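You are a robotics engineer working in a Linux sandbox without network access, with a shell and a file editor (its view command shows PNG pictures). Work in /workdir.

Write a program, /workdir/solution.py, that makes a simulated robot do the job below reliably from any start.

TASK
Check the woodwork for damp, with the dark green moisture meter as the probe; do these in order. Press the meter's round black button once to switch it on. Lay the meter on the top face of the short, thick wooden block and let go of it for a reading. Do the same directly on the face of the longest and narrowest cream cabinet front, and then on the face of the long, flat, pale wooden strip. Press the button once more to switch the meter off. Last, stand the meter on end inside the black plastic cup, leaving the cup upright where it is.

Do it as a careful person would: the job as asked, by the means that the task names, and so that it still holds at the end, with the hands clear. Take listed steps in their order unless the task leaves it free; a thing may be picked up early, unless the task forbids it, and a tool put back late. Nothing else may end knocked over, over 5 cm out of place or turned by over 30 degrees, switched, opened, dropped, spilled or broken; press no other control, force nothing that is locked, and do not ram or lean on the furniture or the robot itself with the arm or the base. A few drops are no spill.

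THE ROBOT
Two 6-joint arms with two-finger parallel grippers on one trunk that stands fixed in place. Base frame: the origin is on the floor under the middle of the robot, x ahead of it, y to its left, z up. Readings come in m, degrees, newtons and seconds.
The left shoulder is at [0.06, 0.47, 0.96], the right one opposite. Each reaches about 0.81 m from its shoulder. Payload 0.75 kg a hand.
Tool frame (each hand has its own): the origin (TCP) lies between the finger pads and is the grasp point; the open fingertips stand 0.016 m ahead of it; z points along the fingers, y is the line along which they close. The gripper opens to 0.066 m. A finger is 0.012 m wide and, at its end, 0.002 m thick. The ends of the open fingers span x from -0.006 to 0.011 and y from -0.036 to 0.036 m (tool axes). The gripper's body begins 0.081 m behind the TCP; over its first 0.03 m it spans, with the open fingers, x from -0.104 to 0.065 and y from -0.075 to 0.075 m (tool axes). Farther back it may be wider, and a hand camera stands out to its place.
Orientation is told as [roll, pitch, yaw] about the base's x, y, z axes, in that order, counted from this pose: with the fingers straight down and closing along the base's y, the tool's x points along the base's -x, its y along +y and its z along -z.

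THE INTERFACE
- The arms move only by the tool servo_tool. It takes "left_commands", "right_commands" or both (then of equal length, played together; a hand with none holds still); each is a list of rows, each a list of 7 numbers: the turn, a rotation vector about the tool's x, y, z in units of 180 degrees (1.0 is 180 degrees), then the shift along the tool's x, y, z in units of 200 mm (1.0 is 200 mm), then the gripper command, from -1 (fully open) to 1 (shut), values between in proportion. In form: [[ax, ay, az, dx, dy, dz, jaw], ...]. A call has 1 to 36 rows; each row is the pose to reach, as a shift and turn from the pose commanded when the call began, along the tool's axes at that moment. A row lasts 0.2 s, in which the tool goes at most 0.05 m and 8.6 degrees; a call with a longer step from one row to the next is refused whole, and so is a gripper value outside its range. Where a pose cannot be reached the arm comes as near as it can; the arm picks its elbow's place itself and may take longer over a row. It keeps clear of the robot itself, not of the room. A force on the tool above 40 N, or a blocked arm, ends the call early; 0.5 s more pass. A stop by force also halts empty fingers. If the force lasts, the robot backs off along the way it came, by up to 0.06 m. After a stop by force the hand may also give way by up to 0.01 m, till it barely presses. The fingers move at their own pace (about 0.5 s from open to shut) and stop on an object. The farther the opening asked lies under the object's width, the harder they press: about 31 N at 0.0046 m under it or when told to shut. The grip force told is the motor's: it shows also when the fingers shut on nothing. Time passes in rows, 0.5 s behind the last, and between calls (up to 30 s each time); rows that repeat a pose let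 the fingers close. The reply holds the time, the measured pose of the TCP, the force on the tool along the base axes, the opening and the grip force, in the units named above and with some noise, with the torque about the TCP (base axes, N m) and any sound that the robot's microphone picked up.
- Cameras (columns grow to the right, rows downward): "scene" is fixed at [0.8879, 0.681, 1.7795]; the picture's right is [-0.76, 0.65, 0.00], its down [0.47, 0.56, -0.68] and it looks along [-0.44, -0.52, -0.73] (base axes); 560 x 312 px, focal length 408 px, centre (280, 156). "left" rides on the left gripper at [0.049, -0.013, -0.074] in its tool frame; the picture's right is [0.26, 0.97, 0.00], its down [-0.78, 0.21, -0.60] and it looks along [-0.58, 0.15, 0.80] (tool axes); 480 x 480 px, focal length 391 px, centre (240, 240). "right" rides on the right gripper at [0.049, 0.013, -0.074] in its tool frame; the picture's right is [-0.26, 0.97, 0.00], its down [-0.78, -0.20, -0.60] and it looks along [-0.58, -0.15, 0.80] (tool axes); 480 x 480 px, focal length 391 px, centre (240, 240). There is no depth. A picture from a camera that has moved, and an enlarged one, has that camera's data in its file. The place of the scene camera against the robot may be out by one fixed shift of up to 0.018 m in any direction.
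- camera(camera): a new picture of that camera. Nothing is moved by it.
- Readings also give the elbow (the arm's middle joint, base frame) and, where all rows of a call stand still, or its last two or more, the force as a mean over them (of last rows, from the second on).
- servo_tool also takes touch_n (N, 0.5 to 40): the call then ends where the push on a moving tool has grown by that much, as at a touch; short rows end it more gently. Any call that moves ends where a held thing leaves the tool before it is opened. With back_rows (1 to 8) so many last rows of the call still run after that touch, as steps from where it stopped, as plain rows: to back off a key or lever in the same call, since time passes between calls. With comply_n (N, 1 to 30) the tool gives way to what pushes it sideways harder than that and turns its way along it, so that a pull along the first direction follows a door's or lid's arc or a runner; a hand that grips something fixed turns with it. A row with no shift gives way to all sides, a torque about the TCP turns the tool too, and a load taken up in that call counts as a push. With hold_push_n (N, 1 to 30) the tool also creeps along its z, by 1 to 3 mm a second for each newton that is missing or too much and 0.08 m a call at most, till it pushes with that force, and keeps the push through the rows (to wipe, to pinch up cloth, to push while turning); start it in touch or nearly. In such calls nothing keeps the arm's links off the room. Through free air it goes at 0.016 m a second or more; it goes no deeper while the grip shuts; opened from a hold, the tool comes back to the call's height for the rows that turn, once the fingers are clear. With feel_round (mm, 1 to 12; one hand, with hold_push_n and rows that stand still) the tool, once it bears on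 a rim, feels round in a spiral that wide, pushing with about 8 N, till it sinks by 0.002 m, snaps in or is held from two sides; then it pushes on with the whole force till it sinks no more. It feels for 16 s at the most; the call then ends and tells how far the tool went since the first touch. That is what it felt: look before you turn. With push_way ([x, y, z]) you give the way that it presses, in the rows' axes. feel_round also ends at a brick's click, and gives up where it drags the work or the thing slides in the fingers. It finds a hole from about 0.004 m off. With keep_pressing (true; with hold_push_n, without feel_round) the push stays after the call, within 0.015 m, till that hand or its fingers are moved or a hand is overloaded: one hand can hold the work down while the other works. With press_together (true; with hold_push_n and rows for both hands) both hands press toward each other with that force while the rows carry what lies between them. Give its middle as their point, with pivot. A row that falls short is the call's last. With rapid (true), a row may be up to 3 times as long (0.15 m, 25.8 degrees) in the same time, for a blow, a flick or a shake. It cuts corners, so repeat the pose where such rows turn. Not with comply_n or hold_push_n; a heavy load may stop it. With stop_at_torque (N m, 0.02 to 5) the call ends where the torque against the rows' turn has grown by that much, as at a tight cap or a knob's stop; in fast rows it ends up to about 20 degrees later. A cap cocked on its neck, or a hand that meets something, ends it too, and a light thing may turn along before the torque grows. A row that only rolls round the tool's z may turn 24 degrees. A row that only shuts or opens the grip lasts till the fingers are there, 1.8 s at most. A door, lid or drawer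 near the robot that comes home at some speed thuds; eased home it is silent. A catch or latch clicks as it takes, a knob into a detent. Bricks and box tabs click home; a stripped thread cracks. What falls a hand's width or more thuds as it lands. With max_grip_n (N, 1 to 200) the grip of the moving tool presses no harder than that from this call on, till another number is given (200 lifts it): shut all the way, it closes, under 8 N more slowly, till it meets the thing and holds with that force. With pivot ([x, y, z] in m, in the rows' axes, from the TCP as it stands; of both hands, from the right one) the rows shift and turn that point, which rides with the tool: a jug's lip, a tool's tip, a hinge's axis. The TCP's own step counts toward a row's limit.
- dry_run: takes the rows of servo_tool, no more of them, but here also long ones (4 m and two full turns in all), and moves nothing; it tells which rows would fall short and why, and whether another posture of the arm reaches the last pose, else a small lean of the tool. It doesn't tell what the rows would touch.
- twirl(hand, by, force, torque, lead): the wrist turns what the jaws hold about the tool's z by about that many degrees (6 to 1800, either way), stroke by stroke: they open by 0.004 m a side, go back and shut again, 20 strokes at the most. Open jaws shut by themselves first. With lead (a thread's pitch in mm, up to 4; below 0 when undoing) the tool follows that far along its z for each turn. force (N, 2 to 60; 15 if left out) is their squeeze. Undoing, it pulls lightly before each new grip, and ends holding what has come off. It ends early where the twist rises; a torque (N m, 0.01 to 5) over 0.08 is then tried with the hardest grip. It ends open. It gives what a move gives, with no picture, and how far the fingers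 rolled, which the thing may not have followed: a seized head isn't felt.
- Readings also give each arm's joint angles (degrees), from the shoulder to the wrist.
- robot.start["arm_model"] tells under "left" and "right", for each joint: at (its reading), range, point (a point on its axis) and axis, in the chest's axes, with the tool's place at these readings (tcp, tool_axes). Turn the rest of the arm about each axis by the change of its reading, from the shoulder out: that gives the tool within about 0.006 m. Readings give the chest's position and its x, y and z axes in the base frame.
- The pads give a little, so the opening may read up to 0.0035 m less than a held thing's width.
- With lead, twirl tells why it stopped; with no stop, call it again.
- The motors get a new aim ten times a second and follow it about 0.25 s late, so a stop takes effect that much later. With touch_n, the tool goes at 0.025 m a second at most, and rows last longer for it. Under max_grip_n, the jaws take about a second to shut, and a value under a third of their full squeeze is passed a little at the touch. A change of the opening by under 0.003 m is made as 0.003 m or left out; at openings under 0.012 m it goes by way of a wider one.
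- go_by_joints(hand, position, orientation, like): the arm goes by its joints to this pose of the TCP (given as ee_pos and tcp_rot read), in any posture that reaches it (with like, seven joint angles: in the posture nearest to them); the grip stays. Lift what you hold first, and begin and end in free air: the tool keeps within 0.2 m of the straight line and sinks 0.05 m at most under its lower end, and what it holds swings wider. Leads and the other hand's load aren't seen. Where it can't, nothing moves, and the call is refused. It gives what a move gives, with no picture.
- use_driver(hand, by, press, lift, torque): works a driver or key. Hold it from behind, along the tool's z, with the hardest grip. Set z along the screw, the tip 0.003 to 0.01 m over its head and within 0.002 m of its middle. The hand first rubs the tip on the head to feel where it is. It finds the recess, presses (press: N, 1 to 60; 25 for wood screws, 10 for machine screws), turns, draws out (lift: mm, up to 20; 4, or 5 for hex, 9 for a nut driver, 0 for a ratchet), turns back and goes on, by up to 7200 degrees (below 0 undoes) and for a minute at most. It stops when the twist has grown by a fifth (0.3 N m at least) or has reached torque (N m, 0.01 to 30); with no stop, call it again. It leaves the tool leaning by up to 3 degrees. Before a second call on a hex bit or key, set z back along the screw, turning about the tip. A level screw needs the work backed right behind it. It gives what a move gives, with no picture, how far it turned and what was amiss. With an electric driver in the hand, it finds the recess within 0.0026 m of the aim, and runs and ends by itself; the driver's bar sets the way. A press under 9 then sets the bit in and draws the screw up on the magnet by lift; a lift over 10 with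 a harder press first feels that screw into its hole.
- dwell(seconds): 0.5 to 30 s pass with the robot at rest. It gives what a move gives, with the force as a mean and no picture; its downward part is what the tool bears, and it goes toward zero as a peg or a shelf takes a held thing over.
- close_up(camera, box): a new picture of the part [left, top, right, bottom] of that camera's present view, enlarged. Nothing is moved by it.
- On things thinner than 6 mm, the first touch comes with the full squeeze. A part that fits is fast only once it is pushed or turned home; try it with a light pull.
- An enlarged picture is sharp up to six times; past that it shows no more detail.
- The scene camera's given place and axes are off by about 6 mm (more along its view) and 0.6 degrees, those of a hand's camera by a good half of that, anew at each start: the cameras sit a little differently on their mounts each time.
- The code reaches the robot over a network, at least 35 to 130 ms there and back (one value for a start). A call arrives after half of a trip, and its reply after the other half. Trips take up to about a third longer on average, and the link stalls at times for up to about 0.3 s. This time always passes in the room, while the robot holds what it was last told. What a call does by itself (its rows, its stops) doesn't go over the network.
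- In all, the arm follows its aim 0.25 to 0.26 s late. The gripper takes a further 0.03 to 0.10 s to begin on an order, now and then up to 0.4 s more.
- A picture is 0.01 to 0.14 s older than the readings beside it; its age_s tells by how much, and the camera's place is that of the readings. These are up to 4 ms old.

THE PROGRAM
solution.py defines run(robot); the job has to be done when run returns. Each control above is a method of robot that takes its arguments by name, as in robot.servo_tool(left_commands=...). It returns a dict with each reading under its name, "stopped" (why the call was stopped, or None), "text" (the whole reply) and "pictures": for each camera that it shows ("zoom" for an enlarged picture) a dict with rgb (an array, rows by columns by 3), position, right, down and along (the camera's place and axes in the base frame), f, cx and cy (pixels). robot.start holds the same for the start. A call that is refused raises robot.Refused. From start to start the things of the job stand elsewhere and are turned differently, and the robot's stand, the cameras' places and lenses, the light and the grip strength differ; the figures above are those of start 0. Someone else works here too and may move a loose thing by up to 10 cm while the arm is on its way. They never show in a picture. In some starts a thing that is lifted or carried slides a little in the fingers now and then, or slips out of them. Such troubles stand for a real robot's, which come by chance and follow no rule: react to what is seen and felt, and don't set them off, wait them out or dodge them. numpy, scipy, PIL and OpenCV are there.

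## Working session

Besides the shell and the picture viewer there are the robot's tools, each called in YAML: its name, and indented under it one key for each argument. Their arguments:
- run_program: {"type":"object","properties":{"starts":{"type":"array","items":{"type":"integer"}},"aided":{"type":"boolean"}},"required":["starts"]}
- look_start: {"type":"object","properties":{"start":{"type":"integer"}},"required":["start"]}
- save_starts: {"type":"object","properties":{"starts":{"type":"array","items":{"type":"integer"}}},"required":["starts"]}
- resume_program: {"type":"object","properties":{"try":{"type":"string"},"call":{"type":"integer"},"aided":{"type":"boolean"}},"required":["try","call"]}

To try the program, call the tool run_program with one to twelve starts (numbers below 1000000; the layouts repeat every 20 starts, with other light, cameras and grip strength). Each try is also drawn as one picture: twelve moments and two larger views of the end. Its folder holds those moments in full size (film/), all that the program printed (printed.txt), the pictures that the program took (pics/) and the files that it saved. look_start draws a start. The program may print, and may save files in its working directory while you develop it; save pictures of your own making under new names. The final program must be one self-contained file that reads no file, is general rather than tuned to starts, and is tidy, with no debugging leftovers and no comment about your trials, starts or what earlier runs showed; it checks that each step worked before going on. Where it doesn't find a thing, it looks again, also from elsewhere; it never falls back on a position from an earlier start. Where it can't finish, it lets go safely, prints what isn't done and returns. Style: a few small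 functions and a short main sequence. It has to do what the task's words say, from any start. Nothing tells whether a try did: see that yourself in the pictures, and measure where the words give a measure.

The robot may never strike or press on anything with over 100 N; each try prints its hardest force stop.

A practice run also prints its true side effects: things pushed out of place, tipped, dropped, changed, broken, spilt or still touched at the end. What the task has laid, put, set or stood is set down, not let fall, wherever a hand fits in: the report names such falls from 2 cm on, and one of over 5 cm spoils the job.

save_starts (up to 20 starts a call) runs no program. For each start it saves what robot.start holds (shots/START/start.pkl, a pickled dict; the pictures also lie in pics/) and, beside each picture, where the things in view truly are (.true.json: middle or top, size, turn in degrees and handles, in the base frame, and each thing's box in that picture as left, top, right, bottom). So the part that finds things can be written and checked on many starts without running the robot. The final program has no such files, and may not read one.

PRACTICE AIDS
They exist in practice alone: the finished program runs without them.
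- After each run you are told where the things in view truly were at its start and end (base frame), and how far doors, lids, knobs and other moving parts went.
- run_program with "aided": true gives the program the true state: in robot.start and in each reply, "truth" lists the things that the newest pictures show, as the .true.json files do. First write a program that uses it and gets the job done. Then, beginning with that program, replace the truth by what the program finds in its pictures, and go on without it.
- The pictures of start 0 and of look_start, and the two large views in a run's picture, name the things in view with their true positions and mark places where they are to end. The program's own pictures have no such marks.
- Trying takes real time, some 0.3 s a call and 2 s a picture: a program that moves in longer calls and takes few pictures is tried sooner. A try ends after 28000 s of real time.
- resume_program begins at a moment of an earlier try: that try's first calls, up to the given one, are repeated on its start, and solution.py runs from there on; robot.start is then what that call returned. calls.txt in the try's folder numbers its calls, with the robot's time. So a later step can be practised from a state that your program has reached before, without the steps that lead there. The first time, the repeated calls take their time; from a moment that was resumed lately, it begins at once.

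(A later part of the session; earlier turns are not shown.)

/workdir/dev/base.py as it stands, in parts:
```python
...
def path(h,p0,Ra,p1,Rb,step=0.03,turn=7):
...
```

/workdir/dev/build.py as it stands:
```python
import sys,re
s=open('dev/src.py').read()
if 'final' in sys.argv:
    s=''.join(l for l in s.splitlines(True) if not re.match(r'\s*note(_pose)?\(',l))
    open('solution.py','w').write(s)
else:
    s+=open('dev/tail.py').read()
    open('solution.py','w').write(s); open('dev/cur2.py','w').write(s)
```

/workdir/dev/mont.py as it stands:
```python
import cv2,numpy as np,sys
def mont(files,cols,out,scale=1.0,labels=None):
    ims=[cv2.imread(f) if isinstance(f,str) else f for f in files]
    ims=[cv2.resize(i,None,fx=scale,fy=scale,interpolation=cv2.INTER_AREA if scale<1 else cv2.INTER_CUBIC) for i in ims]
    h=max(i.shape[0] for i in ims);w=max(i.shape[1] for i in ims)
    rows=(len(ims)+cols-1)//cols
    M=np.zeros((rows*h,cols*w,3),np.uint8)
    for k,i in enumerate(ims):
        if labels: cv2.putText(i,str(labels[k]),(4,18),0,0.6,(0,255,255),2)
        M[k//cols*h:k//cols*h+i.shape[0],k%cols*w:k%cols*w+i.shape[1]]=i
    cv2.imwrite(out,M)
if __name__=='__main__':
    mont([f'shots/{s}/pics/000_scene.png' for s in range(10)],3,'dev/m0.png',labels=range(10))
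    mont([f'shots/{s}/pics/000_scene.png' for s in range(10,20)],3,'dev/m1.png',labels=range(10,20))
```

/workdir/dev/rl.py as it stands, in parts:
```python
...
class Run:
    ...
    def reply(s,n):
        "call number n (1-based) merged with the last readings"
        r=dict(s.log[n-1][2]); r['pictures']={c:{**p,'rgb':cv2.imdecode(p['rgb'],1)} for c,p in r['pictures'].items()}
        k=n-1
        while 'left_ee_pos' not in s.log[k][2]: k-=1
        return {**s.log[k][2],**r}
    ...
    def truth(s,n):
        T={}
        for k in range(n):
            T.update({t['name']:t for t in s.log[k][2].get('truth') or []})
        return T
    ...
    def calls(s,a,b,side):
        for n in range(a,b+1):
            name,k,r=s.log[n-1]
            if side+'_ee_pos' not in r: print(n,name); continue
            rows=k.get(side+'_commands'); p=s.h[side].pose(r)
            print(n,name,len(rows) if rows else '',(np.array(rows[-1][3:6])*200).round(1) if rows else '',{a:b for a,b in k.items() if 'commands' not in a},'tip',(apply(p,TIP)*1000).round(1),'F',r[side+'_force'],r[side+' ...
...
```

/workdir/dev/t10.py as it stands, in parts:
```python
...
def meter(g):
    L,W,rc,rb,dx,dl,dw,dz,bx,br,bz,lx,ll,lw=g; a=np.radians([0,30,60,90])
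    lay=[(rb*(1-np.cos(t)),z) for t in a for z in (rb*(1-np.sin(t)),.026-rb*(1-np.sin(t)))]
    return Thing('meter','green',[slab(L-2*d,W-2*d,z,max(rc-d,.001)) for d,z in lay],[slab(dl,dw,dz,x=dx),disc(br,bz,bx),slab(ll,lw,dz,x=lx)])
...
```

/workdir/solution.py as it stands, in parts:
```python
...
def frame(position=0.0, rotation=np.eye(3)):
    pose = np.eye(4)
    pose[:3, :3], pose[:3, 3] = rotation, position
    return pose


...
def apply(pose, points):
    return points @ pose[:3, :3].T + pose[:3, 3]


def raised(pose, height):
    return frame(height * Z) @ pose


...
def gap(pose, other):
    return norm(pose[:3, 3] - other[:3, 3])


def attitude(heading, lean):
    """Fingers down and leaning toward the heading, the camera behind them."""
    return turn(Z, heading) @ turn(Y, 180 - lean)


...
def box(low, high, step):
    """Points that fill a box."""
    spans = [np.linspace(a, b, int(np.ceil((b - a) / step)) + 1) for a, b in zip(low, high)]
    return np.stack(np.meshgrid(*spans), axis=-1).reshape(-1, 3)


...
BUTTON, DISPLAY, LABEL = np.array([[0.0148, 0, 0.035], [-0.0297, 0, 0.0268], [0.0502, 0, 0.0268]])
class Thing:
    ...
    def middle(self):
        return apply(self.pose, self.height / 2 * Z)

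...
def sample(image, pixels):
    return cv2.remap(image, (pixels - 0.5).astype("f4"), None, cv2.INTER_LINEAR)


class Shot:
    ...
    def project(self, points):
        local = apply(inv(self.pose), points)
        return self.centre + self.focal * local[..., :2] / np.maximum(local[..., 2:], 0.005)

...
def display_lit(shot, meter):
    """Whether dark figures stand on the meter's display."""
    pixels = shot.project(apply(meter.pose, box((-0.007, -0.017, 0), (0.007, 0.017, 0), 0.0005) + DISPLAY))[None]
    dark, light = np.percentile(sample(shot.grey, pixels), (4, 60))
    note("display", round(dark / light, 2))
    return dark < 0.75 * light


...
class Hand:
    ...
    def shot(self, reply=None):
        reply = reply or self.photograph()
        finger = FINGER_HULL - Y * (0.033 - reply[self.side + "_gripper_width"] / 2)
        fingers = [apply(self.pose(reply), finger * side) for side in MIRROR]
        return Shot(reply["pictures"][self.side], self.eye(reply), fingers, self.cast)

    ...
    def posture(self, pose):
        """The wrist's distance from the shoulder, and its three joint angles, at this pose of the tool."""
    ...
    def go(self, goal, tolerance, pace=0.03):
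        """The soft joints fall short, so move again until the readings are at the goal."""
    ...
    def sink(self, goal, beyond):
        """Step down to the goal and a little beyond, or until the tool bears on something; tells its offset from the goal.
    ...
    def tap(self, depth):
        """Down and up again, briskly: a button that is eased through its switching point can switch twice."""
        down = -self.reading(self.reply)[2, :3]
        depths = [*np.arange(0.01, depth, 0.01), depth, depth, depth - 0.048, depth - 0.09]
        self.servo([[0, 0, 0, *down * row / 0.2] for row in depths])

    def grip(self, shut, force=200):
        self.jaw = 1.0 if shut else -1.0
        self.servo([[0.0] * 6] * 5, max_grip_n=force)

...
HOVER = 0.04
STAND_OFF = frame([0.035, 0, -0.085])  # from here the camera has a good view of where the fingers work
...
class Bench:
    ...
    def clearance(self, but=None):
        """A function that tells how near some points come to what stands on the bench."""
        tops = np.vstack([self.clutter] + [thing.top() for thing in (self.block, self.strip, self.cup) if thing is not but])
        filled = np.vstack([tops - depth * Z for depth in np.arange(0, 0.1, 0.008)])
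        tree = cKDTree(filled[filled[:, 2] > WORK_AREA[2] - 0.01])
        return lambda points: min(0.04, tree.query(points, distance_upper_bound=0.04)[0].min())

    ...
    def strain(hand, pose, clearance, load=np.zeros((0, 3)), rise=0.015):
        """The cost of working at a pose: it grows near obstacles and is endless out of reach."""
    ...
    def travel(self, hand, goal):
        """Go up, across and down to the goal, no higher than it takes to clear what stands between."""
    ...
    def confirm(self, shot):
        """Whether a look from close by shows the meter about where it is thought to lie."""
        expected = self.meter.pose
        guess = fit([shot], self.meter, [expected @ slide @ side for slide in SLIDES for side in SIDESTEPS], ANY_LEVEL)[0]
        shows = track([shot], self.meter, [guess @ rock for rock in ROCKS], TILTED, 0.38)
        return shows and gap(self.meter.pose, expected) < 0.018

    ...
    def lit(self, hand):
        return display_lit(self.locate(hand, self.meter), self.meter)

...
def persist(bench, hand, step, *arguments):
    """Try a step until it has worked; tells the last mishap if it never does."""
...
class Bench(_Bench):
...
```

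```bash
cd /workdir; sed -n 660,991p dev/src.py; cat dev/tail.py
```

```text
            if not missing:
                break
            for thing in missing:
                self.locate(hand, thing)
        return shots

    def find_front(self, shots):
        """The long, narrow front lies under the strip, which also ties the scene camera to the hand's views."""
        overview, middle = self.overview(), self.strip.pose[:3, 3]
        overview.pose[:3, 3] += middle - search([overview], self.strip, middle, 0.04)[0][:3, 3]
        guess = search_lines(shots + [overview], self.front, middle - 0.011 * Z, 0.25)
        if not track(shots, self.front, [guess @ side for side in SIDESTEPS], ANY_LEVEL, 0.35):
            raise Mishap("the cabinet front is not to be found")

    def survey(self):
        shots, known = self.overviews(self.left, self.right), (self.meter, self.cup, self.strip, self.block)
        for thing in known:
            self.spot(thing, shots)

        shots = self.study(self.left, self.strip)
        self.left.go(self.left.home, 0.03)
        self.find_front(shots)

        shots = self.study(self.right, self.meter, self.block)
        if not recognise(shots, self.cup, 0.13):
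            self.locate(self.right, self.cup)
        middle = np.r_[(self.meter.middle() + self.block.middle())[:2] / 2, self.meter.pose[2, 3]]
        self.clutter = clutter([shot.hide(thing.hull() for thing in known) for shot in shots], middle)
        for thing in known:
            self.clutter = self.clutter[cKDTree(thing.top()[:, :2]).query(self.clutter[:, :2])[0] > 0.015]

    # choosing poses and ways

    def clearance(self, but=None):
        """A function that tells how near some points come to what stands on the bench."""
        tops = np.vstack([self.clutter] + [thing.top() for thing in (self.block, self.strip, self.cup) if thing is not but])
        filled = np.vstack([tops - depth * Z for depth in np.arange(0, 0.1, 0.008)])
        tree = cKDTree(filled[filled[:, 2] > WORK_AREA[2] - 0.01])
        return lambda points: min(0.04, tree.query(points, distance_upper_bound=0.04)[0].min())

    @staticmethod
    def strain(hand, pose, clearance, load=np.zeros((0, 3)), rise=0.015):
        """The cost of working at a pose: it grows near obstacles and is endless out of reach."""
        slack = min(hand.slack(near) for near in (pose, raised(pose, rise), pose @ STAND_OFF))
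        if slack < 0:
            return np.inf
        stops = pose, backed(pose, 0.025), backed(pose, 0.05), pose @ STAND_OFF
        room = clearance(np.vstack([load] + [apply(stop, GRIPPER) for stop in stops]))
        return max(0, 20 - 1000 * room)**2 / 10 + max(0, 20 - 1000 * slack) / 4

    def entry(self, support):
        """From how far above its place the meter has to come straight down."""
        return 0.015 + (self.cup.height if support is self.cup else 0)

    def plan(self, hand, grips, support, places):
        """The cheapest of the grips together with the cheapest of the places that go with it."""
        around, beside, best = self.clearance(), self.clearance(but=support), (np.inf, None, None)
        for cost, grip in grips:
            cost += self.strain(hand, self.meter.pose @ grip, around)
            for extra, place in places:
                if cost + extra < best[0]:
                    strain = self.strain(hand, place @ grip, beside, apply(place, self.meter.body), self.entry(support))
                    strain += 2 * norm((place - self.meter.pose)[:3, 0])
                    best = min(best, (cost + extra + strain, grip, place), key=lambda plan: plan[0])
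        if best[1] is None:
            raise Mishap(f"the meter or the {support.name} is out of reach")
        note("plan", hand.side, support.name, round(best[0], 1), "lean", round(np.degrees(np.arccos(-best[1][2, 2]))), "tip", apply(best[1], TIP).round(3), "posture", np.round(hand.posture(best[2] @ best[1]), 2))
        return best[1:]

    def travel(self, hand, goal):
        """Go up, across and down to the goal, no higher than it takes to clear what stands between."""
        start, clearance, body = hand.pose(), self.clearance(), self.outline(hand)
        for height in np.arange(min(start[2, 3], goal[2, 3]), max(start[2, 3], goal[2, 3], 1.1) + 0.01, 0.01):
            ends = [raised(pose, max(0, height - pose[2, 3])) for pose in (start, goal)]
            swept = np.vstack([apply(pose, body) for pose in hand.way(*ends, 0.02)])
            if clearance(swept) > 0.03 and swept[:, 2].min() > WORK_AREA[2] + 0.035:
                break
        pace = 0.02 if hand.holds() else 0.03
        for pose, tolerance in zip((*ends, goal), (0.007, 0.012, 0.005 if hand.holds() else 0.012)):
            hand.go(pose, tolerance, pace)

    # handling the meter

    def confirm(self, shot):
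        """Whether a look from close by shows the meter about where it is thought to lie."""
        expected = self.meter.pose
        guess = fit([shot], self.meter, [expected @ slide @ side for slide in SLIDES for side in SIDESTEPS], ANY_LEVEL)[0]
        shows = track([shot], self.meter, [guess @ rock for rock in ROCKS], TILTED, 0.38)
        return shows and gap(self.meter.pose, expected) < 0.018

    def approach(self, hand, grip):
        """Stop short of a pose on the meter, and look whether the meter is still there."""
        self.travel(hand, self.meter.pose @ grip @ STAND_OFF)
        if not self.confirm(hand.shot()):
            raise Mishap("the meter is not where it was")
        return self.meter.pose @ grip

    def take(self, hand, grip):
        goal = self.approach(hand, grip)
        hand.go(raised(goal, HOVER), 0.004, 0.01)
        if hand.sink(goal, -0.002)[2] > 0.01:
            raise Mishap("the fingers do not get down beside the meter")
        hand.grip(True)
        self.held = inv(hand.pose()) @ self.meter.pose
        self.held[1, 3] = 0
        if not hand.holds():
            raise Mishap("the fingers missed the meter")

    def check_hold(self, hand):
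        """See how the meter sits in the fingers now; the farther it seems to have slid, the plainer that has to show."""
        shot, tool = hand.shot(), hand.pose()
        if not hand.holds():
            raise Mishap("the meter slipped from the fingers")
        expected = self.meter.hull(tool @ self.held)
        fits = [fit([shot], self.meter, [raised(tool, -sag) @ hinge(TIP, Y, tilt) @ self.held @ slide], PINCHED)
                for sag in (0, 0.007) for tilt in (0, -10, 10) for slide in SLIDES[1:-1]]
        pose, quality = max(fits, key=lambda found: found[1] - 10 * norm(self.meter.hull(found[0]) - expected, axis=1).mean())
        note("hold", round(quality, 2), ((inv(tool @ self.held) @ pose)[:3, 3] * 1000).round(1), Rotation.from_matrix((inv(tool @ self.held) @ pose)[:3, :3]).as_rotvec(degrees=True).round(1))
        note_pose(self.meter, pose, quality)
        if quality > 0.55:
            self.held = inv(tool) @ pose
        return shot

    def set_down(self, hand, place, beyond=0.015):
        """Lower the meter until it bears, let go and draw back."""
        off = hand.sink(place @ inv(self.held), beyond)
        if abs(off[2]) > 0.015 or norm(off[:2]) > 0.014:
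            raise Mishap("the meter did not come to rest where it should")
        self.meter.pose = frame(off * [1, 1, 0]) @ place
        self.let_go(hand)

    @staticmethod
    def let_go(hand):
        """Ease off before opening, and rise before drawing back, so that the fingers stay off the support."""
        hand.move(raised(hand.pose(), 0.01), 0.006)
        hand.grip(False)
        pose = hand.pose()
        hand.go(raised(pose, 0.025), 0.008, 0.008)
        hand.go(pose @ STAND_OFF, 0.012, 0.01)

    def face_down(self, shot):
        """Whether the meter shows its plain back, as it may after a fall."""
        with self.meter.unmarked():
            found = recognise([shot], self.meter, 0.13)
        buttons = [apply(self.meter.pose, disc(0.007, 0.03, side * BUTTON[0])) for side in (-1, 1)]
        note("back", found, [shot.share("green", button) for button in buttons])
        return found and all(shot.share("green", button) > 0.8 for button in buttons)

    def turn_over(self, hand):
        """Take the meter by one end, stand it on the front's frame past upright, then let it swivel and draw it down flat."""
        grip, place = self.plan(hand, grips((0.038,), (35, 40, 45)), self.front, self.tipped())
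        with self.meter.unmarked():
            self.take(hand, grip)
        self.travel(hand, raised(place @ inv(self.held), HOVER))
        hand.sink(place @ inv(self.held), 0.03)
        hand.grip(True, 4)
        start = hand.pose()
        ahead = start[:3, 2] * [1, 1, 0] / norm(start[:2, 2])
        for angle in np.radians(range(15, 91, 15)):
            draw, drop = np.sin(angle), 1 - np.cos(angle)
            pose = frame(-0.1 * draw * ahead - 0.08 * drop * Z) @ hinge(apply(start, TIP), np.cross(Z, ahead), 25 * drop) @ start
            hand.go(pose, 0.008, 0.008)
        self.meter.pose = frame(place[:3, 3] - 0.065 * (ahead + Z))
        self.let_go(hand)

    def recover(self, hand):
        """After a mishap: put the meter back if it is still held, and get the open hand clear."""
        if hand.holds():
            try:
                self.travel(hand, raised(self.meter.pose @ inv(self.held), HOVER))
                self.set_down(hand, self.meter.pose)
            except Mishap:
                if hand.holds():
                    hand.sink(raised(hand.pose(), -0.2), 0)
        elif hand.jaw > 0:
            self.meter.pose = frame([*hand.pose()[:2, 3], self.front.top()[0, 2]])
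        hand.grip(False)
        hand.move(raised(hand.pose(), 0.06), 0.01)

    def park(self, hand):
        if hand.jaw > 0:
            self.recover(hand)
        self.travel(hand, hand.home)

    def carry(self, hand, support, places, grips):
        """Bring the meter over one of the places on a support; returns that place."""
        self.locate(hand, self.meter)
        covered = norm((self.meter.middle() - support.middle())[:2]) < 0.05
        try:
            if support is not self.front and not covered:
                self.locate(hand, support)
            grip, place = self.plan(hand, grips, support, places())
        except Mishap:
            if support is not self.front:  # on the front's frame the meter hides nothing and can be taken in more ways
                self.lay(hand, self.front, self.on_frame)
            raise
        self.take(hand, grip)
        self.travel(hand, raised(place @ inv(self.held), self.entry(support) + 0.025))
        return place

    # the steps

    def lit(self, hand):
        return display_lit(self.locate(hand, self.meter), self.meter)

    def switch(self, hand, on):
        """Press the button, unless the display shows that this is done already."""
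        if self.lit(hand) == on:
            return
        around = self.clearance()
        presses = [(0.2 * lean, frame(BUTTON, attitude(heading, lean)) @ frame([-0.007, 0, -0.016]))
                   for lean in (0, 15, 30) for heading in range(0, 360, 30)]
        costs = [cost + self.strain(hand, self.meter.pose @ press, around) + abs(hand.posture(self.meter.pose @ press)[3]) / 100
                 for cost, press in presses]
        if min(costs) == np.inf:
            raise Mishap("the button is out of reach")
        goal = self.approach(hand, presses[np.argmin(costs)][1])
        hand.grip(True)
        hand.go(raised(goal, HOVER), 0.004, 0.01)
        overshoot = min(0.016, 0.03 * gap(goal, frame(hand.shoulder)))  # the arm is stiffer near its shoulder
        hand.tap(hand.sink(goal, -0.024)[2] + overshoot)
        hand.go(raised(goal, HOVER + 0.02), 0.012, 0.01)
        hand.grip(False)
        if self.lit(hand) != on:
            raise Mishap("the display did not change")

    def lay(self, hand, support, places):
        """Lay the meter on a support, leave it for a reading and see that it lies there."""
        place = self.carry(hand, support, places, grips((0, -0.012, 0.012, -0.024, 0.024, -0.036, 0.036), range(0, 46, 5)))
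        self.check_hold(hand)
        self.set_down(hand, place)
        self.robot.dwell(seconds=2)
        if not self.confirm(hand.shot()):
            self.locate(hand, self.meter)
        miss = (self.meter.pose - place)[:3, 3]
        note("laid", (miss * 1000).round(1))
        if norm(miss[:2]) > 0.02 or abs(miss[2]) > 0.012 or self.meter.pose[2, 2] < 0.99:
            raise Mishap(f"the meter does not lie well on the {support.name}")

    def cup_shows(self, shot, meter_pose):
        """Whether the cup's rim shows round the meter about where it is thought to be."""
        guesses = [frame(shift) @ self.cup.pose for shift in box((-0.008, -0.008, 0), (0.008, 0.008, 0), 0.008)]
        return track([shot.hide([self.meter.hull(meter_pose)])], self.cup, guesses, SAME_LEVEL, 0.6)

    def cup_filled(self, shot):
        """Whether the meter's green shows in the mouth of the cup."""
        mouth = np.vstack([disc(radius, self.cup.height) for radius in (0.008, 0.016, 0.024)])
        note("green", shot.share("green", apply(self.cup.pose, mouth)))
        return shot.share("green", apply(self.cup.pose, mouth)) > 0.3

    def stow(self, hand):
        """Stand the meter in the cup, unless it is there already, and see that both stand."""
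        if self.cup_filled(self.locate(hand, self.cup)):
            return
        self.carry(hand, self.cup, self.in_cup, grips((0.038,), (35, 40)))
        shot, now = self.check_hold(hand), hand.pose() @ self.held
        if not self.cup_shows(shot, now):
            raise Mishap("the cup does not show under the meter")
        place = min((pose for _, pose in self.in_cup()), key=lambda pose: norm((pose - now)[:3, :3]))
        goal = place @ inv(self.held)
        hand.go(raised(goal, self.cup.height + 0.03), 0.004, 0.01)
        over_rim = apply(goal, TIP)[2] - self.cup.top()[0, 2]
        self.set_down(hand, place, over_rim - 0.011)  # fingers that open inside the cup would carry it off
        shot = hand.shot()
        if not (self.cup_shows(shot, self.meter.pose) and self.cup_filled(shot)):
            raise Mishap("the meter does not stand in the cup")

    # where the meter may go, as (cost, pose)

    def shared(self, pose):
        """A cost that is least where both hands reach."""
        return 100 * max(norm(pose[:3, 3] - hand.shoulder) for hand in (self.left, self.right)), pose

    def on_block(self):
        return [(130 * abs(x) + 4 * abs(np.sin(np.radians(yaw))), self.block.pose @ frame([x, 0, self.block.height], turn(Z, yaw)))
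                for x in (0, -0.015, 0.015) for yaw in range(0, 360, 15)]

    def on_frame(self):
        return [self.shared(self.front.pose @ frame([x, y, self.front.height], turn(Z, yaw)))
                for x in np.arange(-0.3, 0.31, 0.02) for y in (-0.0875, 0.0875) for yaw in (0, 180)]

    def tipped(self):
        return [(cost, pose @ frame(0.06 * Z, turn(Y, pitch)) @ frame(-self.meter.height / 2 * Z))
                for cost, pose in self.on_frame() for pitch in (-103, 103)]

    def on_panel(self):
        return [(30 * abs(x), self.front.pose @ frame([x, 0, 0.011], turn(Z, yaw)))
                for x in np.arange(-0.24, 0.25, 0.02) for yaw in (0, 180)]

    def on_strip(self):
        return [self.shared(self.strip.pose @ frame([x, 0, self.strip.height], turn(Z, yaw)))
                for x in np.arange(-0.075, 0.08, 0.015) for yaw in (0, 180)]

    def in_cup(self):
        middle = self.cup.pose[:3, 3] + (self.meter.length / 2 + 0.004) * Z
        return [(0, frame(middle, turn(Z, yaw) @ turn(Y, pitch)) @ frame(-self.meter.height / 2 * Z))
                for yaw in range(0, 360, 10) for pitch in (-90, 90)]


def persist(bench, hand, step, *arguments):
    """Try a step until it has worked; tells the last mishap if it never does."""
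    trouble = None
    for _ in range(6):
        try:
            if trouble:
                bench.recover(hand)
            return step(*arguments)
        except (Mishap, bench.robot.Refused) as mishap:
            trouble = str(mishap)
            note("MISHAP", trouble)
    return trouble


def run(robot):
    bench = Bench(robot)
    left, right = bench.left, bench.right
    steps = [("finding the things", right, bench.survey),
             ("switching the meter on", right, bench.switch, right, True),
             ("the reading on the block", right, bench.lay, right, bench.block, bench.on_block),
             ("the reading on the cabinet front", right, bench.lay, right, bench.front, bench.on_frame),
             ("the reading on its panel", left, bench.lay, left, bench.front, bench.on_panel),
             ("the reading on the strip", left, bench.lay, left, bench.strip, bench.on_strip),
             ("switching the meter off", right, bench.switch, right, False),
             ("standing the meter in the cup", right, bench.stow, right)]
    for number, (name, hand, *step) in enumerate(steps):
        note("==", name)
        trouble = persist(bench, hand, *step)
        if trouble or number + 1 == len(steps) or steps[number + 1][1] is not hand:
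            persist(bench, hand, bench.park, hand)
        if trouble:
            print(f"Stopped: {trouble}. Not done: {', '.join(left_over[0] for left_over in steps[number:])}.")
            return


# ---- development only
import pickle as _pk, time as _tm
np.set_printoptions(linewidth=200, suppress=True)
_S = {"truth": {}, "log": [], "notes": [], "t": 0}
_NAMES = {"meter": "moisture meter", "block": "glued corner block", "strip": "maple stile", "cup": "black plastic cup", "cabinet front": "narrow cabinet front"}
def note(*a):
    line = f"[{len(_S['log'])} {_S['t']:.0f}s] " + " ".join(str(x) for x in a)
    _S["notes"].append(line)
    if a[0] in ("MISHAP",): print(line[:160])
def note_pose(thing, pose, q):
    t = _S["truth"].get(_NAMES[thing.name]); mid = apply(pose, thing.height / 2 * Z)
    yaw = np.degrees(np.arctan2(pose[1, 0], pose[0, 0]))
    s = f"{thing.name} q {q:.2f} at {mid.round(3)} yaw {yaw:.0f}"
    if t: s += f" err {((mid - t['centre']) * 1000).round(1)} {(yaw - t['yaw'] + 45) % 90 - 45:.1f} tilt {t.get('tilt')}"
    note("   ", s)
class _Rec:
    def __init__(s, r): s.r, s.start, s.Refused = r, r.start, r.Refused
    def __getattr__(s, name):
        def f(**k):
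            out = getattr(s.r, name)(**k)
            if out.get("truth"): _S["truth"] = {t["name"]: t for t in out["truth"]}
            _S["t"] = out.get("t", _S["t"])
            keep = dict(out); keep["pictures"] = {c: {**p, "rgb": cv2.imencode(".png", p["rgb"])[1]} for c, p in (out.get("pictures") or {}).items()}
            _S["log"].append((name, k, keep))
            if out.get("stopped") and "as much as was asked" not in out["stopped"]: note("STOP", out["stopped"][:100])
            if out.get("heard"): note("heard", out["heard"])
            return out
        return f
_run, _Bench = run, Bench
class Bench(_Bench):
    def __init__(s, r): super().__init__(r); _S["bench"] = s
def run(robot):
    t0 = _tm.process_time()
    try: _run(_Rec(robot))
    finally:
        b = _S.get("bench"); note("cpu", round(_tm.process_time() - t0))
        open("notes.txt", "w").write("\n".join(_S["notes"]) + "\n")
        _pk.dump((robot.start, _S["log"], {h.side: (h.errors, h.mount, h.cast) for h in (b.left, b.right)}, b.clutter), open("log.pkl", "wb"))
```

```bash
cd /workdir; cat dev/t39.py; cat dev/rl.py; ls runs | tail -15; grep -n -i "heard\|MISHAP\|display\|==\|STOP" runs/033_start225/notes.txt | tail -30
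```

```text
import sys; sys.path.insert(0,'dev')
from rl import *
rows=[]
for f in sorted(glob.glob('runs/02[4-59]*')+glob.glob('runs/03*')):
    start,log,cal,_=pickle.load(open(f+'/log.pkl','rb')); k=0
    for n,(name,kw,o) in enumerate(log):
        c=kw.get('right_commands')
        if c and len(c)>3 and c[-3]==c[-4] and c[-1][-1]>0 and c[-1][5]<0 and norm(c[-1][3:6])>0:
            k+=1; p=np.array(log[n-1][2]['right_ee_pos'])
            rows.append((f[5:],k,round(norm(c[-3][3:6])*200),round(norm(p-[.06,-.47,.96]),2),o.get('heard'),'STOP' if o['stopped'] else ''))
import collections
print(collections.Counter((r[4],r[5]) for r in rows))
for r in rows:
    if r[5] or r[4]!='click' or r[1]>2: print(r)
print(sorted((r[3],r[2]) for r in rows if r[3]<.45))
import sys,time,pickle,glob; sys.path.insert(0,'dev')
import cur2
from cur2 import *
from mont import mont
NAMES=cur2._NAMES
class Fake:
    def __init__(s,start): s.start=start
class Run:
    def __init__(s,name):
        s.start,s.log,cal,clut=pickle.load(open(f'runs/{name}/log.pkl','rb')); s.b=Bench(Fake(s.start)); s.b.clutter=clut
        s.h={'left':s.b.left,'right':s.b.right}
        for k,h in s.h.items(): h.errors,h.mount,h.cast=(*cal[k],None)[:3]
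    def reply(s,n):
        "call number n (1-based) merged with the last readings"
        r=dict(s.log[n-1][2]); r['pictures']={c:{**p,'rgb':cv2.imdecode(p['rgb'],1)} for c,p in r['pictures'].items()}
        k=n-1
        while 'left_ee_pos' not in s.log[k][2]: k-=1
        return {**s.log[k][2],**r}
    def side(s,n): return list(s.log[n-1][2]['pictures'])[0]
    def shot(s,n):
        r=s.reply(n); c=s.side(n)
        if c=='scene':
            p=r['pictures'][c]; return Shot(p,camera_pose(p),[apply(h.pose(r),GRIPPER) for h in s.h.values()])
        return s.h[c].shot(r)
    def truth(s,n):
        T={}
        for k in range(n):
            T.update({t['name']:t for t in s.log[k][2].get('truth') or []})
        return T
    def tpose(s,n,t):
        T=s.truth(n); x=T[NAMES[t.name]]; p=frame([*x['centre'][:2],x['foot_top_z'][0]],turn(Z,x['yaw']+(90 if t.name=='meter' else 0)))
        if t.name=='meter' and 'moisture meter button' in T and (np.array(T['moisture meter button']['centre'])-x['centre'])@p[:3,0]<0: p=p@frame(0,turn(Z,180))
        return p
    def pics(s): return [n+1 for n,l in enumerate(s.log) if l[0]=='camera']
    def calls(s,a,b,side):
        for n in range(a,b+1):
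            name,k,r=s.log[n-1]
            if side+'_ee_pos' not in r: print(n,name); continue
            rows=k.get(side+'_commands'); p=s.h[side].pose(r)
            print(n,name,len(rows) if rows else '',(np.array(rows[-1][3:6])*200).round(1) if rows else '',{a:b for a,b in k.items() if 'commands' not in a},'tip',(apply(p,TIP)*1000).round(1),'F',r[side+'_force'],r[side+'_gripper_width'],(r['stopped'] or '')[:70],r.get('heard') or '')
def draw(shot,ts=(),gain=1):
    im=cv2.cvtColor(np.clip(shot.image*gain,0,255).astype('u1'),cv2.COLOR_RGB2BGR); im[shot.seen==0]//=2
    for k,(t,p) in enumerate(ts):
        P,U,N,_=edges(shot,t,p,2)
        for u in shot.project(apply(p,P)): cv2.circle(im,tuple(np.round((u-.5)*8).astype(int)),7,[(0,0,255),(0,255,255),(255,255,0)][k%3],-1,cv2.LINE_AA,3)
    return im
032_start219
032_start220
032_start221
033_start220
033_start222
033_start223
033_start224
033_start225
033_start226
033_start227
033_start228
033_start229
033_start230
033_start231
033_start233
1:[0 0s] == finding the things
13:[48 96s] == switching the meter on
16:[51 115s] display 0.98
19:[60 132s] heard click
22:[64 137s] display 0.37
23:[64 137s] == the reading on the block
36:[101 190s] == the reading on the cabinet front
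47:[137 252s] == the reading on its panel
58:[171 303s] == the reading on the strip
71:[209 363s] == switching the meter off
74:[212 368s] display 0.34
77:[221 385s] heard click
80:[225 393s] display 0.35
81:[225 393s] MISHAP the display did not change
86:[230 399s] display 0.34
89:[240 418s] heard click
92:[245 428s] display 0.95
93:[245 428s] == standing the meter in the cup
```

```bash
cd /workdir; python3 dev/t39.py; python3 - <<'E'
import sys; sys.path.insert(0,'dev')
from rl import *
r=Run('033_start225'); r.calls(213,224,'right'); print(); r.calls(232,243,'right')
T=r.truth(225); print(T['moisture meter button']); print(T['moisture meter'])
print(r.log[220][2]['text'])
E
ls runs/033_start225; cat runs/033_start225/printed.txt
```

```text
Counter({('click', ''): 160, ('click', 'STOP'): 3, (None, ''): 2})
('024_start147', 2, 18, np.float64(0.61), None, '')
('025_start166', 1, 33, np.float64(0.36), 'click', 'STOP')
('025_start166', 3, 38, np.float64(0.61), 'click', '')
('029_start180', 1, 35, np.float64(0.45), 'click', 'STOP')
('030_start185', 2, 15, np.float64(0.62), None, '')
('032_start219', 1, 34, np.float64(0.52), 'click', 'STOP')
('033_start225', 3, 35, np.float64(0.63), 'click', '')
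('033_start230', 3, 37, np.float64(0.61), 'click', '')
[(np.float64(0.36), 31), (np.float64(0.36), 31), (np.float64(0.36), 32), (np.float64(0.36), 33), (np.float64(0.36), 33), (np.float64(0.37), 31), (np.float64(0.37), 31), (np.float64(0.37), 31), (np.float64(0.37), 32), (np.float64(0.38), 31), (np.float64(0.38), 32), (np.float64(0.38), 32), (np.float64(0.38), 32), (np.float64(0.38), 32), (np.float64(0.38), 33), (np.float64(0.39), 31), (np.float64(0.39), 32), (np.float64(0.39), 33), (np.float64(0.39), 33), (np.float64(0.39), 33), (np.float64(0.39), 33), (np.float64(0.39), 34), (np.float64(0.39), 35), (np.float64(0.41), 32), (np.float64(0.41), 33), (np.float64(0.41), 34), (np.float64(0.42), 34), (np.float64(0.42), 35), (np.float64(0.43), 33), (np.float64(0.43), 33), (np.float64(0.43), 34), (np.float64(0.43), 34)]
213 servo_tool 20 [-58.5 -63.2  -4.2] {} tip [428.2 -53.8 948.6] F [16.7, 15.5, 1.3] 0.0661  
214 dwell   {'seconds': 0.5} tip [428.  -54.  948.7] F [15.8, 13.7, -0.1] 0.0661  
215 camera
216 servo_tool 5 [0. 0. 0.] {'max_grip_n': 200} tip [427.9 -54.  949.1] F [14.4, 13.7, 0.2] 0.0  
217 servo_tool 8 [-61.5  -0.7  40.2] {} tip [462.6   7.7 963. ] F [-16.4, -18.4, -5.0] 0.0  
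218 servo_tool 2 [ 6.8 -0.8 16.5] {} tip [464.3  10.7 946. ] F [-17.0, -19.3, -4.2] 0.0  
219 servo_tool 4 [ 6.8 -0.8 10. ] {} tip [467.   13.6 939.6] F [2.5, 3.5, 5.9] 0.0  
220 servo_tool 4 [10.   0.1  7.9] {} tip [464.    8.9 919. ] F [8.4, 9.3, 4.4] 0.0  
221 servo_tool 6 [-30.7  -0.5 -51.9] {} tip [463.3   7.8 955.3] F [-2.3, -0.9, -8.4] 0.0  click
222 servo_tool 5 [0. 0. 0.] {'max_grip_n': 200} tip [463.6   8.5 961.3] F [7.9, 9.1, -1.4] 0.0658  
223 servo_tool 21 [-23.   13.9 -49.9] {} tip [ 461.8    8.  1031.2] F [1.7, 1.5, -2.7] 0.0658  
224 dwell   {'seconds': 0.5} tip [ 462.     6.8 1034.2] F [-6.2, -13.2, -7.9] 0.0658  

232 servo_tool 1 [-10.4  -0.  -21. ] {} tip [426.2 -52.7 956.4] F [15.2, 15.2, 1.0] 0.0658  
233 dwell   {'seconds': 0.5} tip [426.1 -52.9 956.5] F [14.8, 15.0, 0.3] 0.0658  
234 camera
235 servo_tool 5 [0. 0. 0.] {'max_grip_n': 200} tip [425.8 -54.  956.8] F [6.0, 5.6, -5.2] 0.0  
236 servo_tool 8 [-57.9  -1.9  48.4] {} tip [463.4   6.9 966.3] F [-17.2, -19.9, -6.0] 0.0  
237 servo_tool 3 [ 8.4  0.3 19.5] {} tip [465.7  10.4 943.8] F [-17.9, -19.9, -4.1] 0.0  
238 servo_tool 4 [7.2 0.4 9.6] {} tip [466.3  12.9 938.5] F [3.0, 3.8, 7.6] 0.0  
239 servo_tool 4 [ 9.3 -0.2  8.4] {} tip [463.7  10.4 924.2] F [3.3, 6.2, 6.4] 0.0  
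240 servo_tool 7 [-28.3  -0.5 -47.2] {} tip [460.7   6.9 945. ] F [-0.8, 0.7, -8.5] 0.0  click
241 servo_tool 3 [-12.7  -2.  -16. ] {} tip [465.2   9.5 964.5] F [1.8, 1.7, -6.0] 0.0  
242 servo_tool 5 [0. 0. 0.] {'max_grip_n': 200} tip [465.7  10.7 968.3] F [8.9, 8.9, -3.2] 0.0658  
243 servo_tool 21 [-19.3  13.9 -44.3] {} tip [ 461.8    7.4 1051.6] F [-11.9, -23.5, -7.6] 0.0658  
{'name': 'moisture meter button', 'centre': [0.466, 0.008, 0.9], 'handles': [[0.466, 0.008, 0.904]], 'moves': 'slides', 'axis': [0.0, 0.0, -1.0], 'now': -0.0, 'shut_open': [0.0, 0.004]}
{'name': 'moisture meter', 'centre': [0.466, 0.022, 0.882], 'size': [0.055, 0.12, 0.026], 'yaw': -1.0, 'tilt': 0, 'foot_top_z': [0.869, 0.895]}
t: 384.9
left_ee_pos: [0.2448, 0.4787, 1.1469]
left_tcp_rot: [-1.7, -1.2, 1.2]
left_force: [3.4, -0.3, 0.5]
left_moment: [-0.05, -0.16, -0.06]
left_gripper_width: 0.0661
left_grip_force: 0.0
left_joint angles: [-4.7, -30.7, 0.0, 101.6, 1.9, 108.1, -2.9]
left_elbow: [-0.0418, 0.4621, 1.2481]
right_ee_pos: [0.4646, 0.0062, 0.9708]
right_tcp_rot: [0.4, -28.5, 60.7]
right_force: [-2.3, -0.9, -8.4]
right_moment: [0.17, -0.09, -0.01]
right_gripper_width: 0.0
right_grip_force: 23.3
right_joint angles: [47.6, 38.2, 0.0, 54.3, 7.6, 60.0, -15.4]
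right_elbow: [0.2169, -0.2992, 1.1589]
right joints allow a turn about the tool's z of: [190.0, -160.0]
chest position: [-0.0001, 0.0, 0.96]
chest axes: [[1.0, 0.0, 0.0], [0.0, 1.0, 0.0], [0.0, 0.0, 1.0]]
heard: click
calls.txt
film
film.png
log.pkl
notes.txt
pics
printed.txt
solution.py
[225 393s] MISHAP the display did not change
```

```bash
cd /workdir; cat runs/*/notes.txt | grep heard | sed 's/.*heard//' | sort | uniq -c; ls runs | sed 's/_.*//' | uniq -c | tr '\n' ' '; cat dev/exp7.py | head -60; cat dev/exp8.py | head -60
```

```text
    860  click
      6  click, click
      2  click, click, click
      1  click, thud, click, click
      2  thud
      1 002       4 003       1 004       1 005       1 006       1 007       8 008       2 009       2 010       4 011       8 012       6 013       3 014       2 015       3 016       4 017      12 018       8 019       6 020      12 021      12 022      12 023      12 024      12 025       3 026       3 027       5 028      12 029      12 030      12 031      12 032      12 033 
def _exp(robot):
    b = Bench(robot); h = b.right
    b.survey()
    state = b.lit(h); res = ""
    around = b.clearance()
    for trial in range(36):
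        presses = [(0.2 * lean, frame(BUTTON, attitude(heading, lean)) @ frame([-0.007, 0, -0.016])) for lean in ((0, 15, 30), (30,))[trial // 18] for heading in range(0, 360, 30)]
        costs = [cost + b.strain(h, b.meter.pose @ press, around) + abs(h.posture(b.meter.pose @ press)[3]) / 100 for cost, press in presses]
        goal = b.meter.pose @ presses[np.argmin(costs)][1]
        try:
            b.travel(h, backed(goal, STAND_OFF))
            h.grip(True); h.go(raised(goal, HOVER), 0.004, 0.01)
            h.tap(h.sink(goal, -0.024)[2] + 0.016); heard = h.reply.get("heard"), h.reply["stopped"] and "STOP"
            h.go(raised(goal, HOVER + 0.02), 0.012, 0.01); h.grip(False)
            h.go(backed(goal, STAND_OFF), .012); shot = h.shot(); b.confirm(shot)
            inview = sample(shot.seen, shot.project(apply(b.meter.pose, box((-0.007, -0.017, 0), (0.007, 0.017, 0), 0.002) + DISPLAY))[None]).min() > .9
            new = display_lit(shot, b.meter) if inview else b.lit(h)
        except Mishap as m:
            res += f"({m})"; h.grip(False); state = b.lit(h); continue
        res += ("o" if new != state else "S") + ("" if heard == ("click", None) else "!" if heard[1] else "-"); state = new
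    print(res)
_run = _exp

# emulate things being moved: corrupt the beliefs once per thing
_rng = np.random.default_rng(); _done = set(); _shift = {}
_locate, _search, _approach = Bench.locate, search, Bench.approach
def _off(thing, size):
    a = _rng.uniform(0, 360); d = turn(Z, a) @ X * size
    thing.pose = frame(thing.pose[:3, 3] + d, turn(Z, _rng.uniform(-20, 20) * (thing.name != "strip")) @ thing.pose[:3, :3]); note("FAKE", thing.name, d.round(3)); return d
def _loc(s, hand, thing):
    shot = _locate(s, hand, thing)
    _S["n" + thing.name] = k = _S.get("n" + thing.name, 0) + 1
    if thing is s.meter and _rng.uniform() < 0.35: _S["fake"] = True
    if thing is not s.meter and k == (2 if thing is s.cup else 1) and len(_S["log"]) > 60:
        _shift[thing.name] = _off(thing, _rng.uniform(0.03, 0.09))
    return shot
def _app(s, hand, grip):
    if _S.pop("fake", None):
        _off(s.meter, _rng.uniform(0.02, 0.09))
    return _approach(s, hand, grip)
def search(shots, thing, middle, radius, *a, **k):
    if radius == 0.04 and thing.name in _shift:
        d = _shift.pop(thing.name); p, q = _search(shots, thing, middle - d, radius, *a, **k)
        return frame(d) @ p, q
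    return _search(shots, thing, middle, radius, *a, **k)
Bench.locate, Bench.approach = _loc, _app
```

```bash
cd /workdir; for d in runs/019_*; do echo $d; head -c 1500 $d/printed.txt; done | head -120
```

```text
runs/019_start42
oooooooooooooooooooooooooooooooooooo
runs/019_start55
oooooooooooooooooooooooooooooooooooo
runs/019_start65
oooooooooooooooooooooooooooooooooooo
runs/019_start68
oooooooooooooooooooooooooooooooooooo
runs/019_start71
ooooo!ooooS!ooo!oooooo!oooo!ooooo!oooooo!oo
runs/019_start74
ooo!oooooooooooooooooooooo!o!ooo!o!o!oo!o!oo
runs/019_start75
oooooooooooooooooooooooooooooooooooo
runs/019_start77
oooooooooooooooooooooooooooooooooooo
```

```bash
cd /workdir; grep -l "click, click" runs/*/notes.txt | while read f; do echo $f; grep -B3 -A6 "click, click" $f | grep "heard\|display\|MISHAP\|STOP\|sink" | head -12; done | head -120
```

```text
runs/014_start42/notes.txt
[319 456s] heard click
[323 460s] sink 29 [3.4 1.  0.1] [10.1, 3.5, 18.3]
[324 466s] heard click, click
[329 471s] display 0.3
runs/014_start55/notes.txt
[303 455s] heard click
[304 456s] sink 8 [ 1.9 -0.  -3.8] [2.7, 1.0, 21.6]
[305 462s] heard click, click
[311 469s] display 0.98
runs/014_start59/notes.txt
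[315 453s] heard click
[316 454s] sink 18 [ 0.4  0.1 -2.2] [9.5, 4.6, 18.1]
[317 460s] heard click, click
[323 467s] display 0.23
runs/021_start112/notes.txt
[121 227s] sink 3 [-0.3  1.5 -6.9] [0.5, 3.1, 6.3]
[122 230s] heard click, thud, click, click
runs/026_start161/notes.txt
[90 160s] sink 19 [ 2.5  1.4 28.8] [13.4, 2.6, 20.8]
[92 168s] heard click
[94 172s] STOP stopped in row 3 (right hand): the held thing left the tool; the commanded pose is now the measured 
[94 172s] heard click, click
[94 172s] MISHAP the meter slipped from the fingers
[236 404s] heard click, click, click
[242 412s] heard click
[244 414s] sink 17 [ 0.1  3.5 -1.1] [-1.0, 2.4, 18.1]
[270 449s] sink 63 [-1.6 -0.3  7.5] [1.7, -1.6, 4.8]
runs/026_start167/notes.txt
[93 179s] sink 4 [ 0.1 -0.1  5.5] [12.1, 9.7, 16.3]
[110 203s] sink 21 [ 2.4 -0.5 21.2] [6.0, -3.7, 33.5]
[114 209s] heard click, click, click
runs/028_start161/notes.txt
[144 233s] sink 6 [ 0.9  0.1 -0.6] [3.3, -2.0, 6.5]
[155 254s] sink 19 [ 0.6 -3.3  3.5] [2.1, -1.9, 11.1]
[163 265s] heard click, click
runs/031_start205/notes.txt
[78 161s] sink 4 [ 0.6  0.7 -1.4] [2.6, 0.3, 6.8]
[82 169s] STOP stopped in row 11 (right hand): the held thing left the tool; the commanded pose is now the measured
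[82 169s] heard click, click
[82 169s] MISHAP the meter slipped from the fingers
```

```bash
cd /workdir; grep -l "display did not change" runs/*/notes.txt | while read f; do echo $f; grep -B6  "display did not change" $f | grep "heard\|display\|MISHAP\|STOP\|sink" | head -12; done | tail -100
```

```text
runs/012_start59/notes.txt
[57 136s] heard click
[62 143s] display 0.97
[62 143s] MISHAP the display did not change
[82 172s] display 0.96
[82 172s] MISHAP the display did not change
runs/013_start42/notes.txt
[60 123s] heard click
[62 125s] sink 19 [3.  0.1 1.6] [9.7, 2.1, 18.1]
[68 134s] display 0.95
[68 134s] MISHAP the display did not change
runs/013_start55/notes.txt
[60 150s] heard click
[61 152s] sink 7 [ 1.  -0.1 -4.9] [5.4, 1.9, 21.4]
[67 160s] display 0.98
[67 160s] MISHAP the display did not change
runs/018_start77/notes.txt
[213 373s] sink -1 [-0.3  0.1  8. ] [2.7, 4.5, 5.5]
[214 375s] heard click
[219 384s] display 0.28
[219 384s] MISHAP the display did not change
runs/025_start166/notes.txt
[58 124s] sink 4 [-0.4  0.6 21. ] [1.3, 1.4, 7.1]
[59 125s] STOP stopped in row 5 (right hand): the force on the tool passed its limit at 40 N (the readings are from
[59 125s] heard click
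[64 132s] display 0.96
[64 132s] MISHAP the display did not change
runs/033_start225/notes.txt
[220 383s] sink -3 [-0.7 -0.7 13.7] [8.4, 9.3, 4.4]
[221 385s] heard click
[225 393s] display 0.35
[225 393s] MISHAP the display did not change
runs/033_start230/notes.txt
[220 386s] sink 1 [-0.8  0.5 19.9] [2.2, 2.6, 6.1]
[221 388s] heard click
[226 397s] display 0.29
[226 397s] MISHAP the display did not change
```

```bash
cd /workdir; cat dev/exp9.py; grep -n "== switching the meter off" runs/033_start225/notes.txt runs/033_start230/notes.txt runs/024_start147/notes.txt runs/030_start185/notes.txt; sed -n 1,5p runs/033_start225/calls.txt; sed -n 206,212p runs/033_start225/calls.txt | cut -c1-200; for r in 024_start147 030_start185; do grep -A12 "== switching the meter off" runs/$r/notes.txt | grep "sink\|heard\|display"; done
```

```text
def run(robot):
    rec = _Rec(robot)
    b = Bench(rec)
    def show(tag):
        rec.camera(camera="scene"); rec.camera(camera=h.side)
        m = _S["truth"].get("moisture meter", {}); print(tag, m.get("centre"), m.get("tilt"), b.meter.pose[:3, 3].round(3))
    try:
        b.survey()
        for h in (b.right, b.left):
            if h is b.left:
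                print("rail", persist(b, b.right, b.lay, b.right, b.front, b.on_frame)); b.park(b.right)
                print("panel", persist(b, h, b.lay, h, b.front, b.on_panel))
            b.locate(h, b.meter)
            note("==", "flip")
            try: b.turn_over(h)
            except Mishap as e: note("MISHAP", str(e)); b.recover(h)
            show("flipped")
            note("==", "back")
            if isinstance(persist(b, h, b.locate, h, b.meter), str): return
            show("back")
    except Mishap as e: print("END", e)
    finally:
        open("notes.txt", "w").write("\n".join(_S["notes"]) + "\n")
        _pk.dump((robot.start, _S["log"], {h.side: (h.errors, h.mount, h.cast) for h in (b.left, b.right)}, b.clutter), open("log.pkl", "wb"))
runs/033_start225/notes.txt:71:[209 363s] == switching the meter off
runs/033_start230/notes.txt:72:[209 366s] == switching the meter off
runs/024_start147/notes.txt:81:[211 349s] == switching the meter off
runs/030_start185/notes.txt:81:[207 346s] == switching the meter off
1 0.1 s camera
2 3.3 s servo_tool
3 5.9 s servo_tool
4 6.0 s camera
5 13.3 s servo_tool
206 355.8 s dwell
207 356.9 s dwell
208 357.0 s camera
209 362.6 s servo_tool
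210 366.9 s servo_tool
211 368.0 s dwell
212 368.1 s camera
[214 354s] display 0.06
[221 366s] heard click
[221 366s] sink -17 [-1.  -0.2  2. ] [18.0, 23.7, 5.2]
[228 376s] display 0.98
[210 351s] display 0.23
[218 365s] heard click
[218 365s] sink -13 [-0.3 -0.4 -1.3] [23.2, 26.6, 6.1]
[227 377s] display 0.97
```

```bash
cd /workdir; cat > dev/exp10.py <<'E'

def _exp(robot):
    b = Bench(robot); h = b.right; left = b.left
    for hand, *step in [(h, b.survey), (h, b.lay, h, b.front, b.on_frame), (h, b.park, h), (left, b.lay, left, b.strip, b.on_strip), (left, b.park, left)]:
        if isinstance(persist(b, hand, *step), str): print("setup failed"); return
    state = b.lit(h); res = {}
    around = b.clearance()
    presses = [(0.2 * lean, frame(BUTTON, attitude(heading, lean)) @ frame([-0.007, 0, -0.016])) for lean in (0, 15, 30) for heading in range(0, 360, 30)]
    for trial in range(42):
        costs = [cost + b.strain(h, b.meter.pose @ press, around) + abs(h.posture(b.meter.pose @ press)[3]) / 100 for cost, press in presses]
        goal = b.meter.pose @ presses[np.argmin(costs)][1]; v = trial % 3
        try:
            b.travel(h, goal @ STAND_OFF)
            h.grip(True); h.go(raised(goal, HOVER), 0.004, 0.01)
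            off = h.sink(goal, -0.024)[2]; pre = h.reply.get("heard")
            h.tap(off + (0.016, 0.021, 0.026)[v]); heard = h.reply.get("heard"), h.reply["stopped"] and "STOP"
            h.go(raised(goal, HOVER + 0.02), 0.012, 0.01); h.grip(False)
            h.go(goal @ STAND_OFF, .012); shot = h.shot(); b.confirm(shot)
            inview = sample(shot.seen, shot.project(apply(b.meter.pose, box((-0.007, -0.017, 0), (0.007, 0.017, 0), 0.002) + DISPLAY))[None]).min() > .9
            new = display_lit(shot, b.meter) if inview else b.lit(h)
        except Mishap as m:
            res[v] = res.get(v, "") + f"({m})"; h.grip(False); state = b.lit(h); continue
        res[v] = res.get(v, "") + ("o" if new != state else "S") + ("^" if pre else "") + ("" if heard == ("click", None) else "!" if heard[1] else "-"); state = new
    print(round(gap(goal, frame(h.shoulder)), 2), round(np.degrees(np.arccos(-goal[2, 2]))), b.meter.middle().round(3), res)
_run = _exp
E
python3 dev/build.py; cat dev/exp10.py >> solution.py
```

```text
(no output)
```

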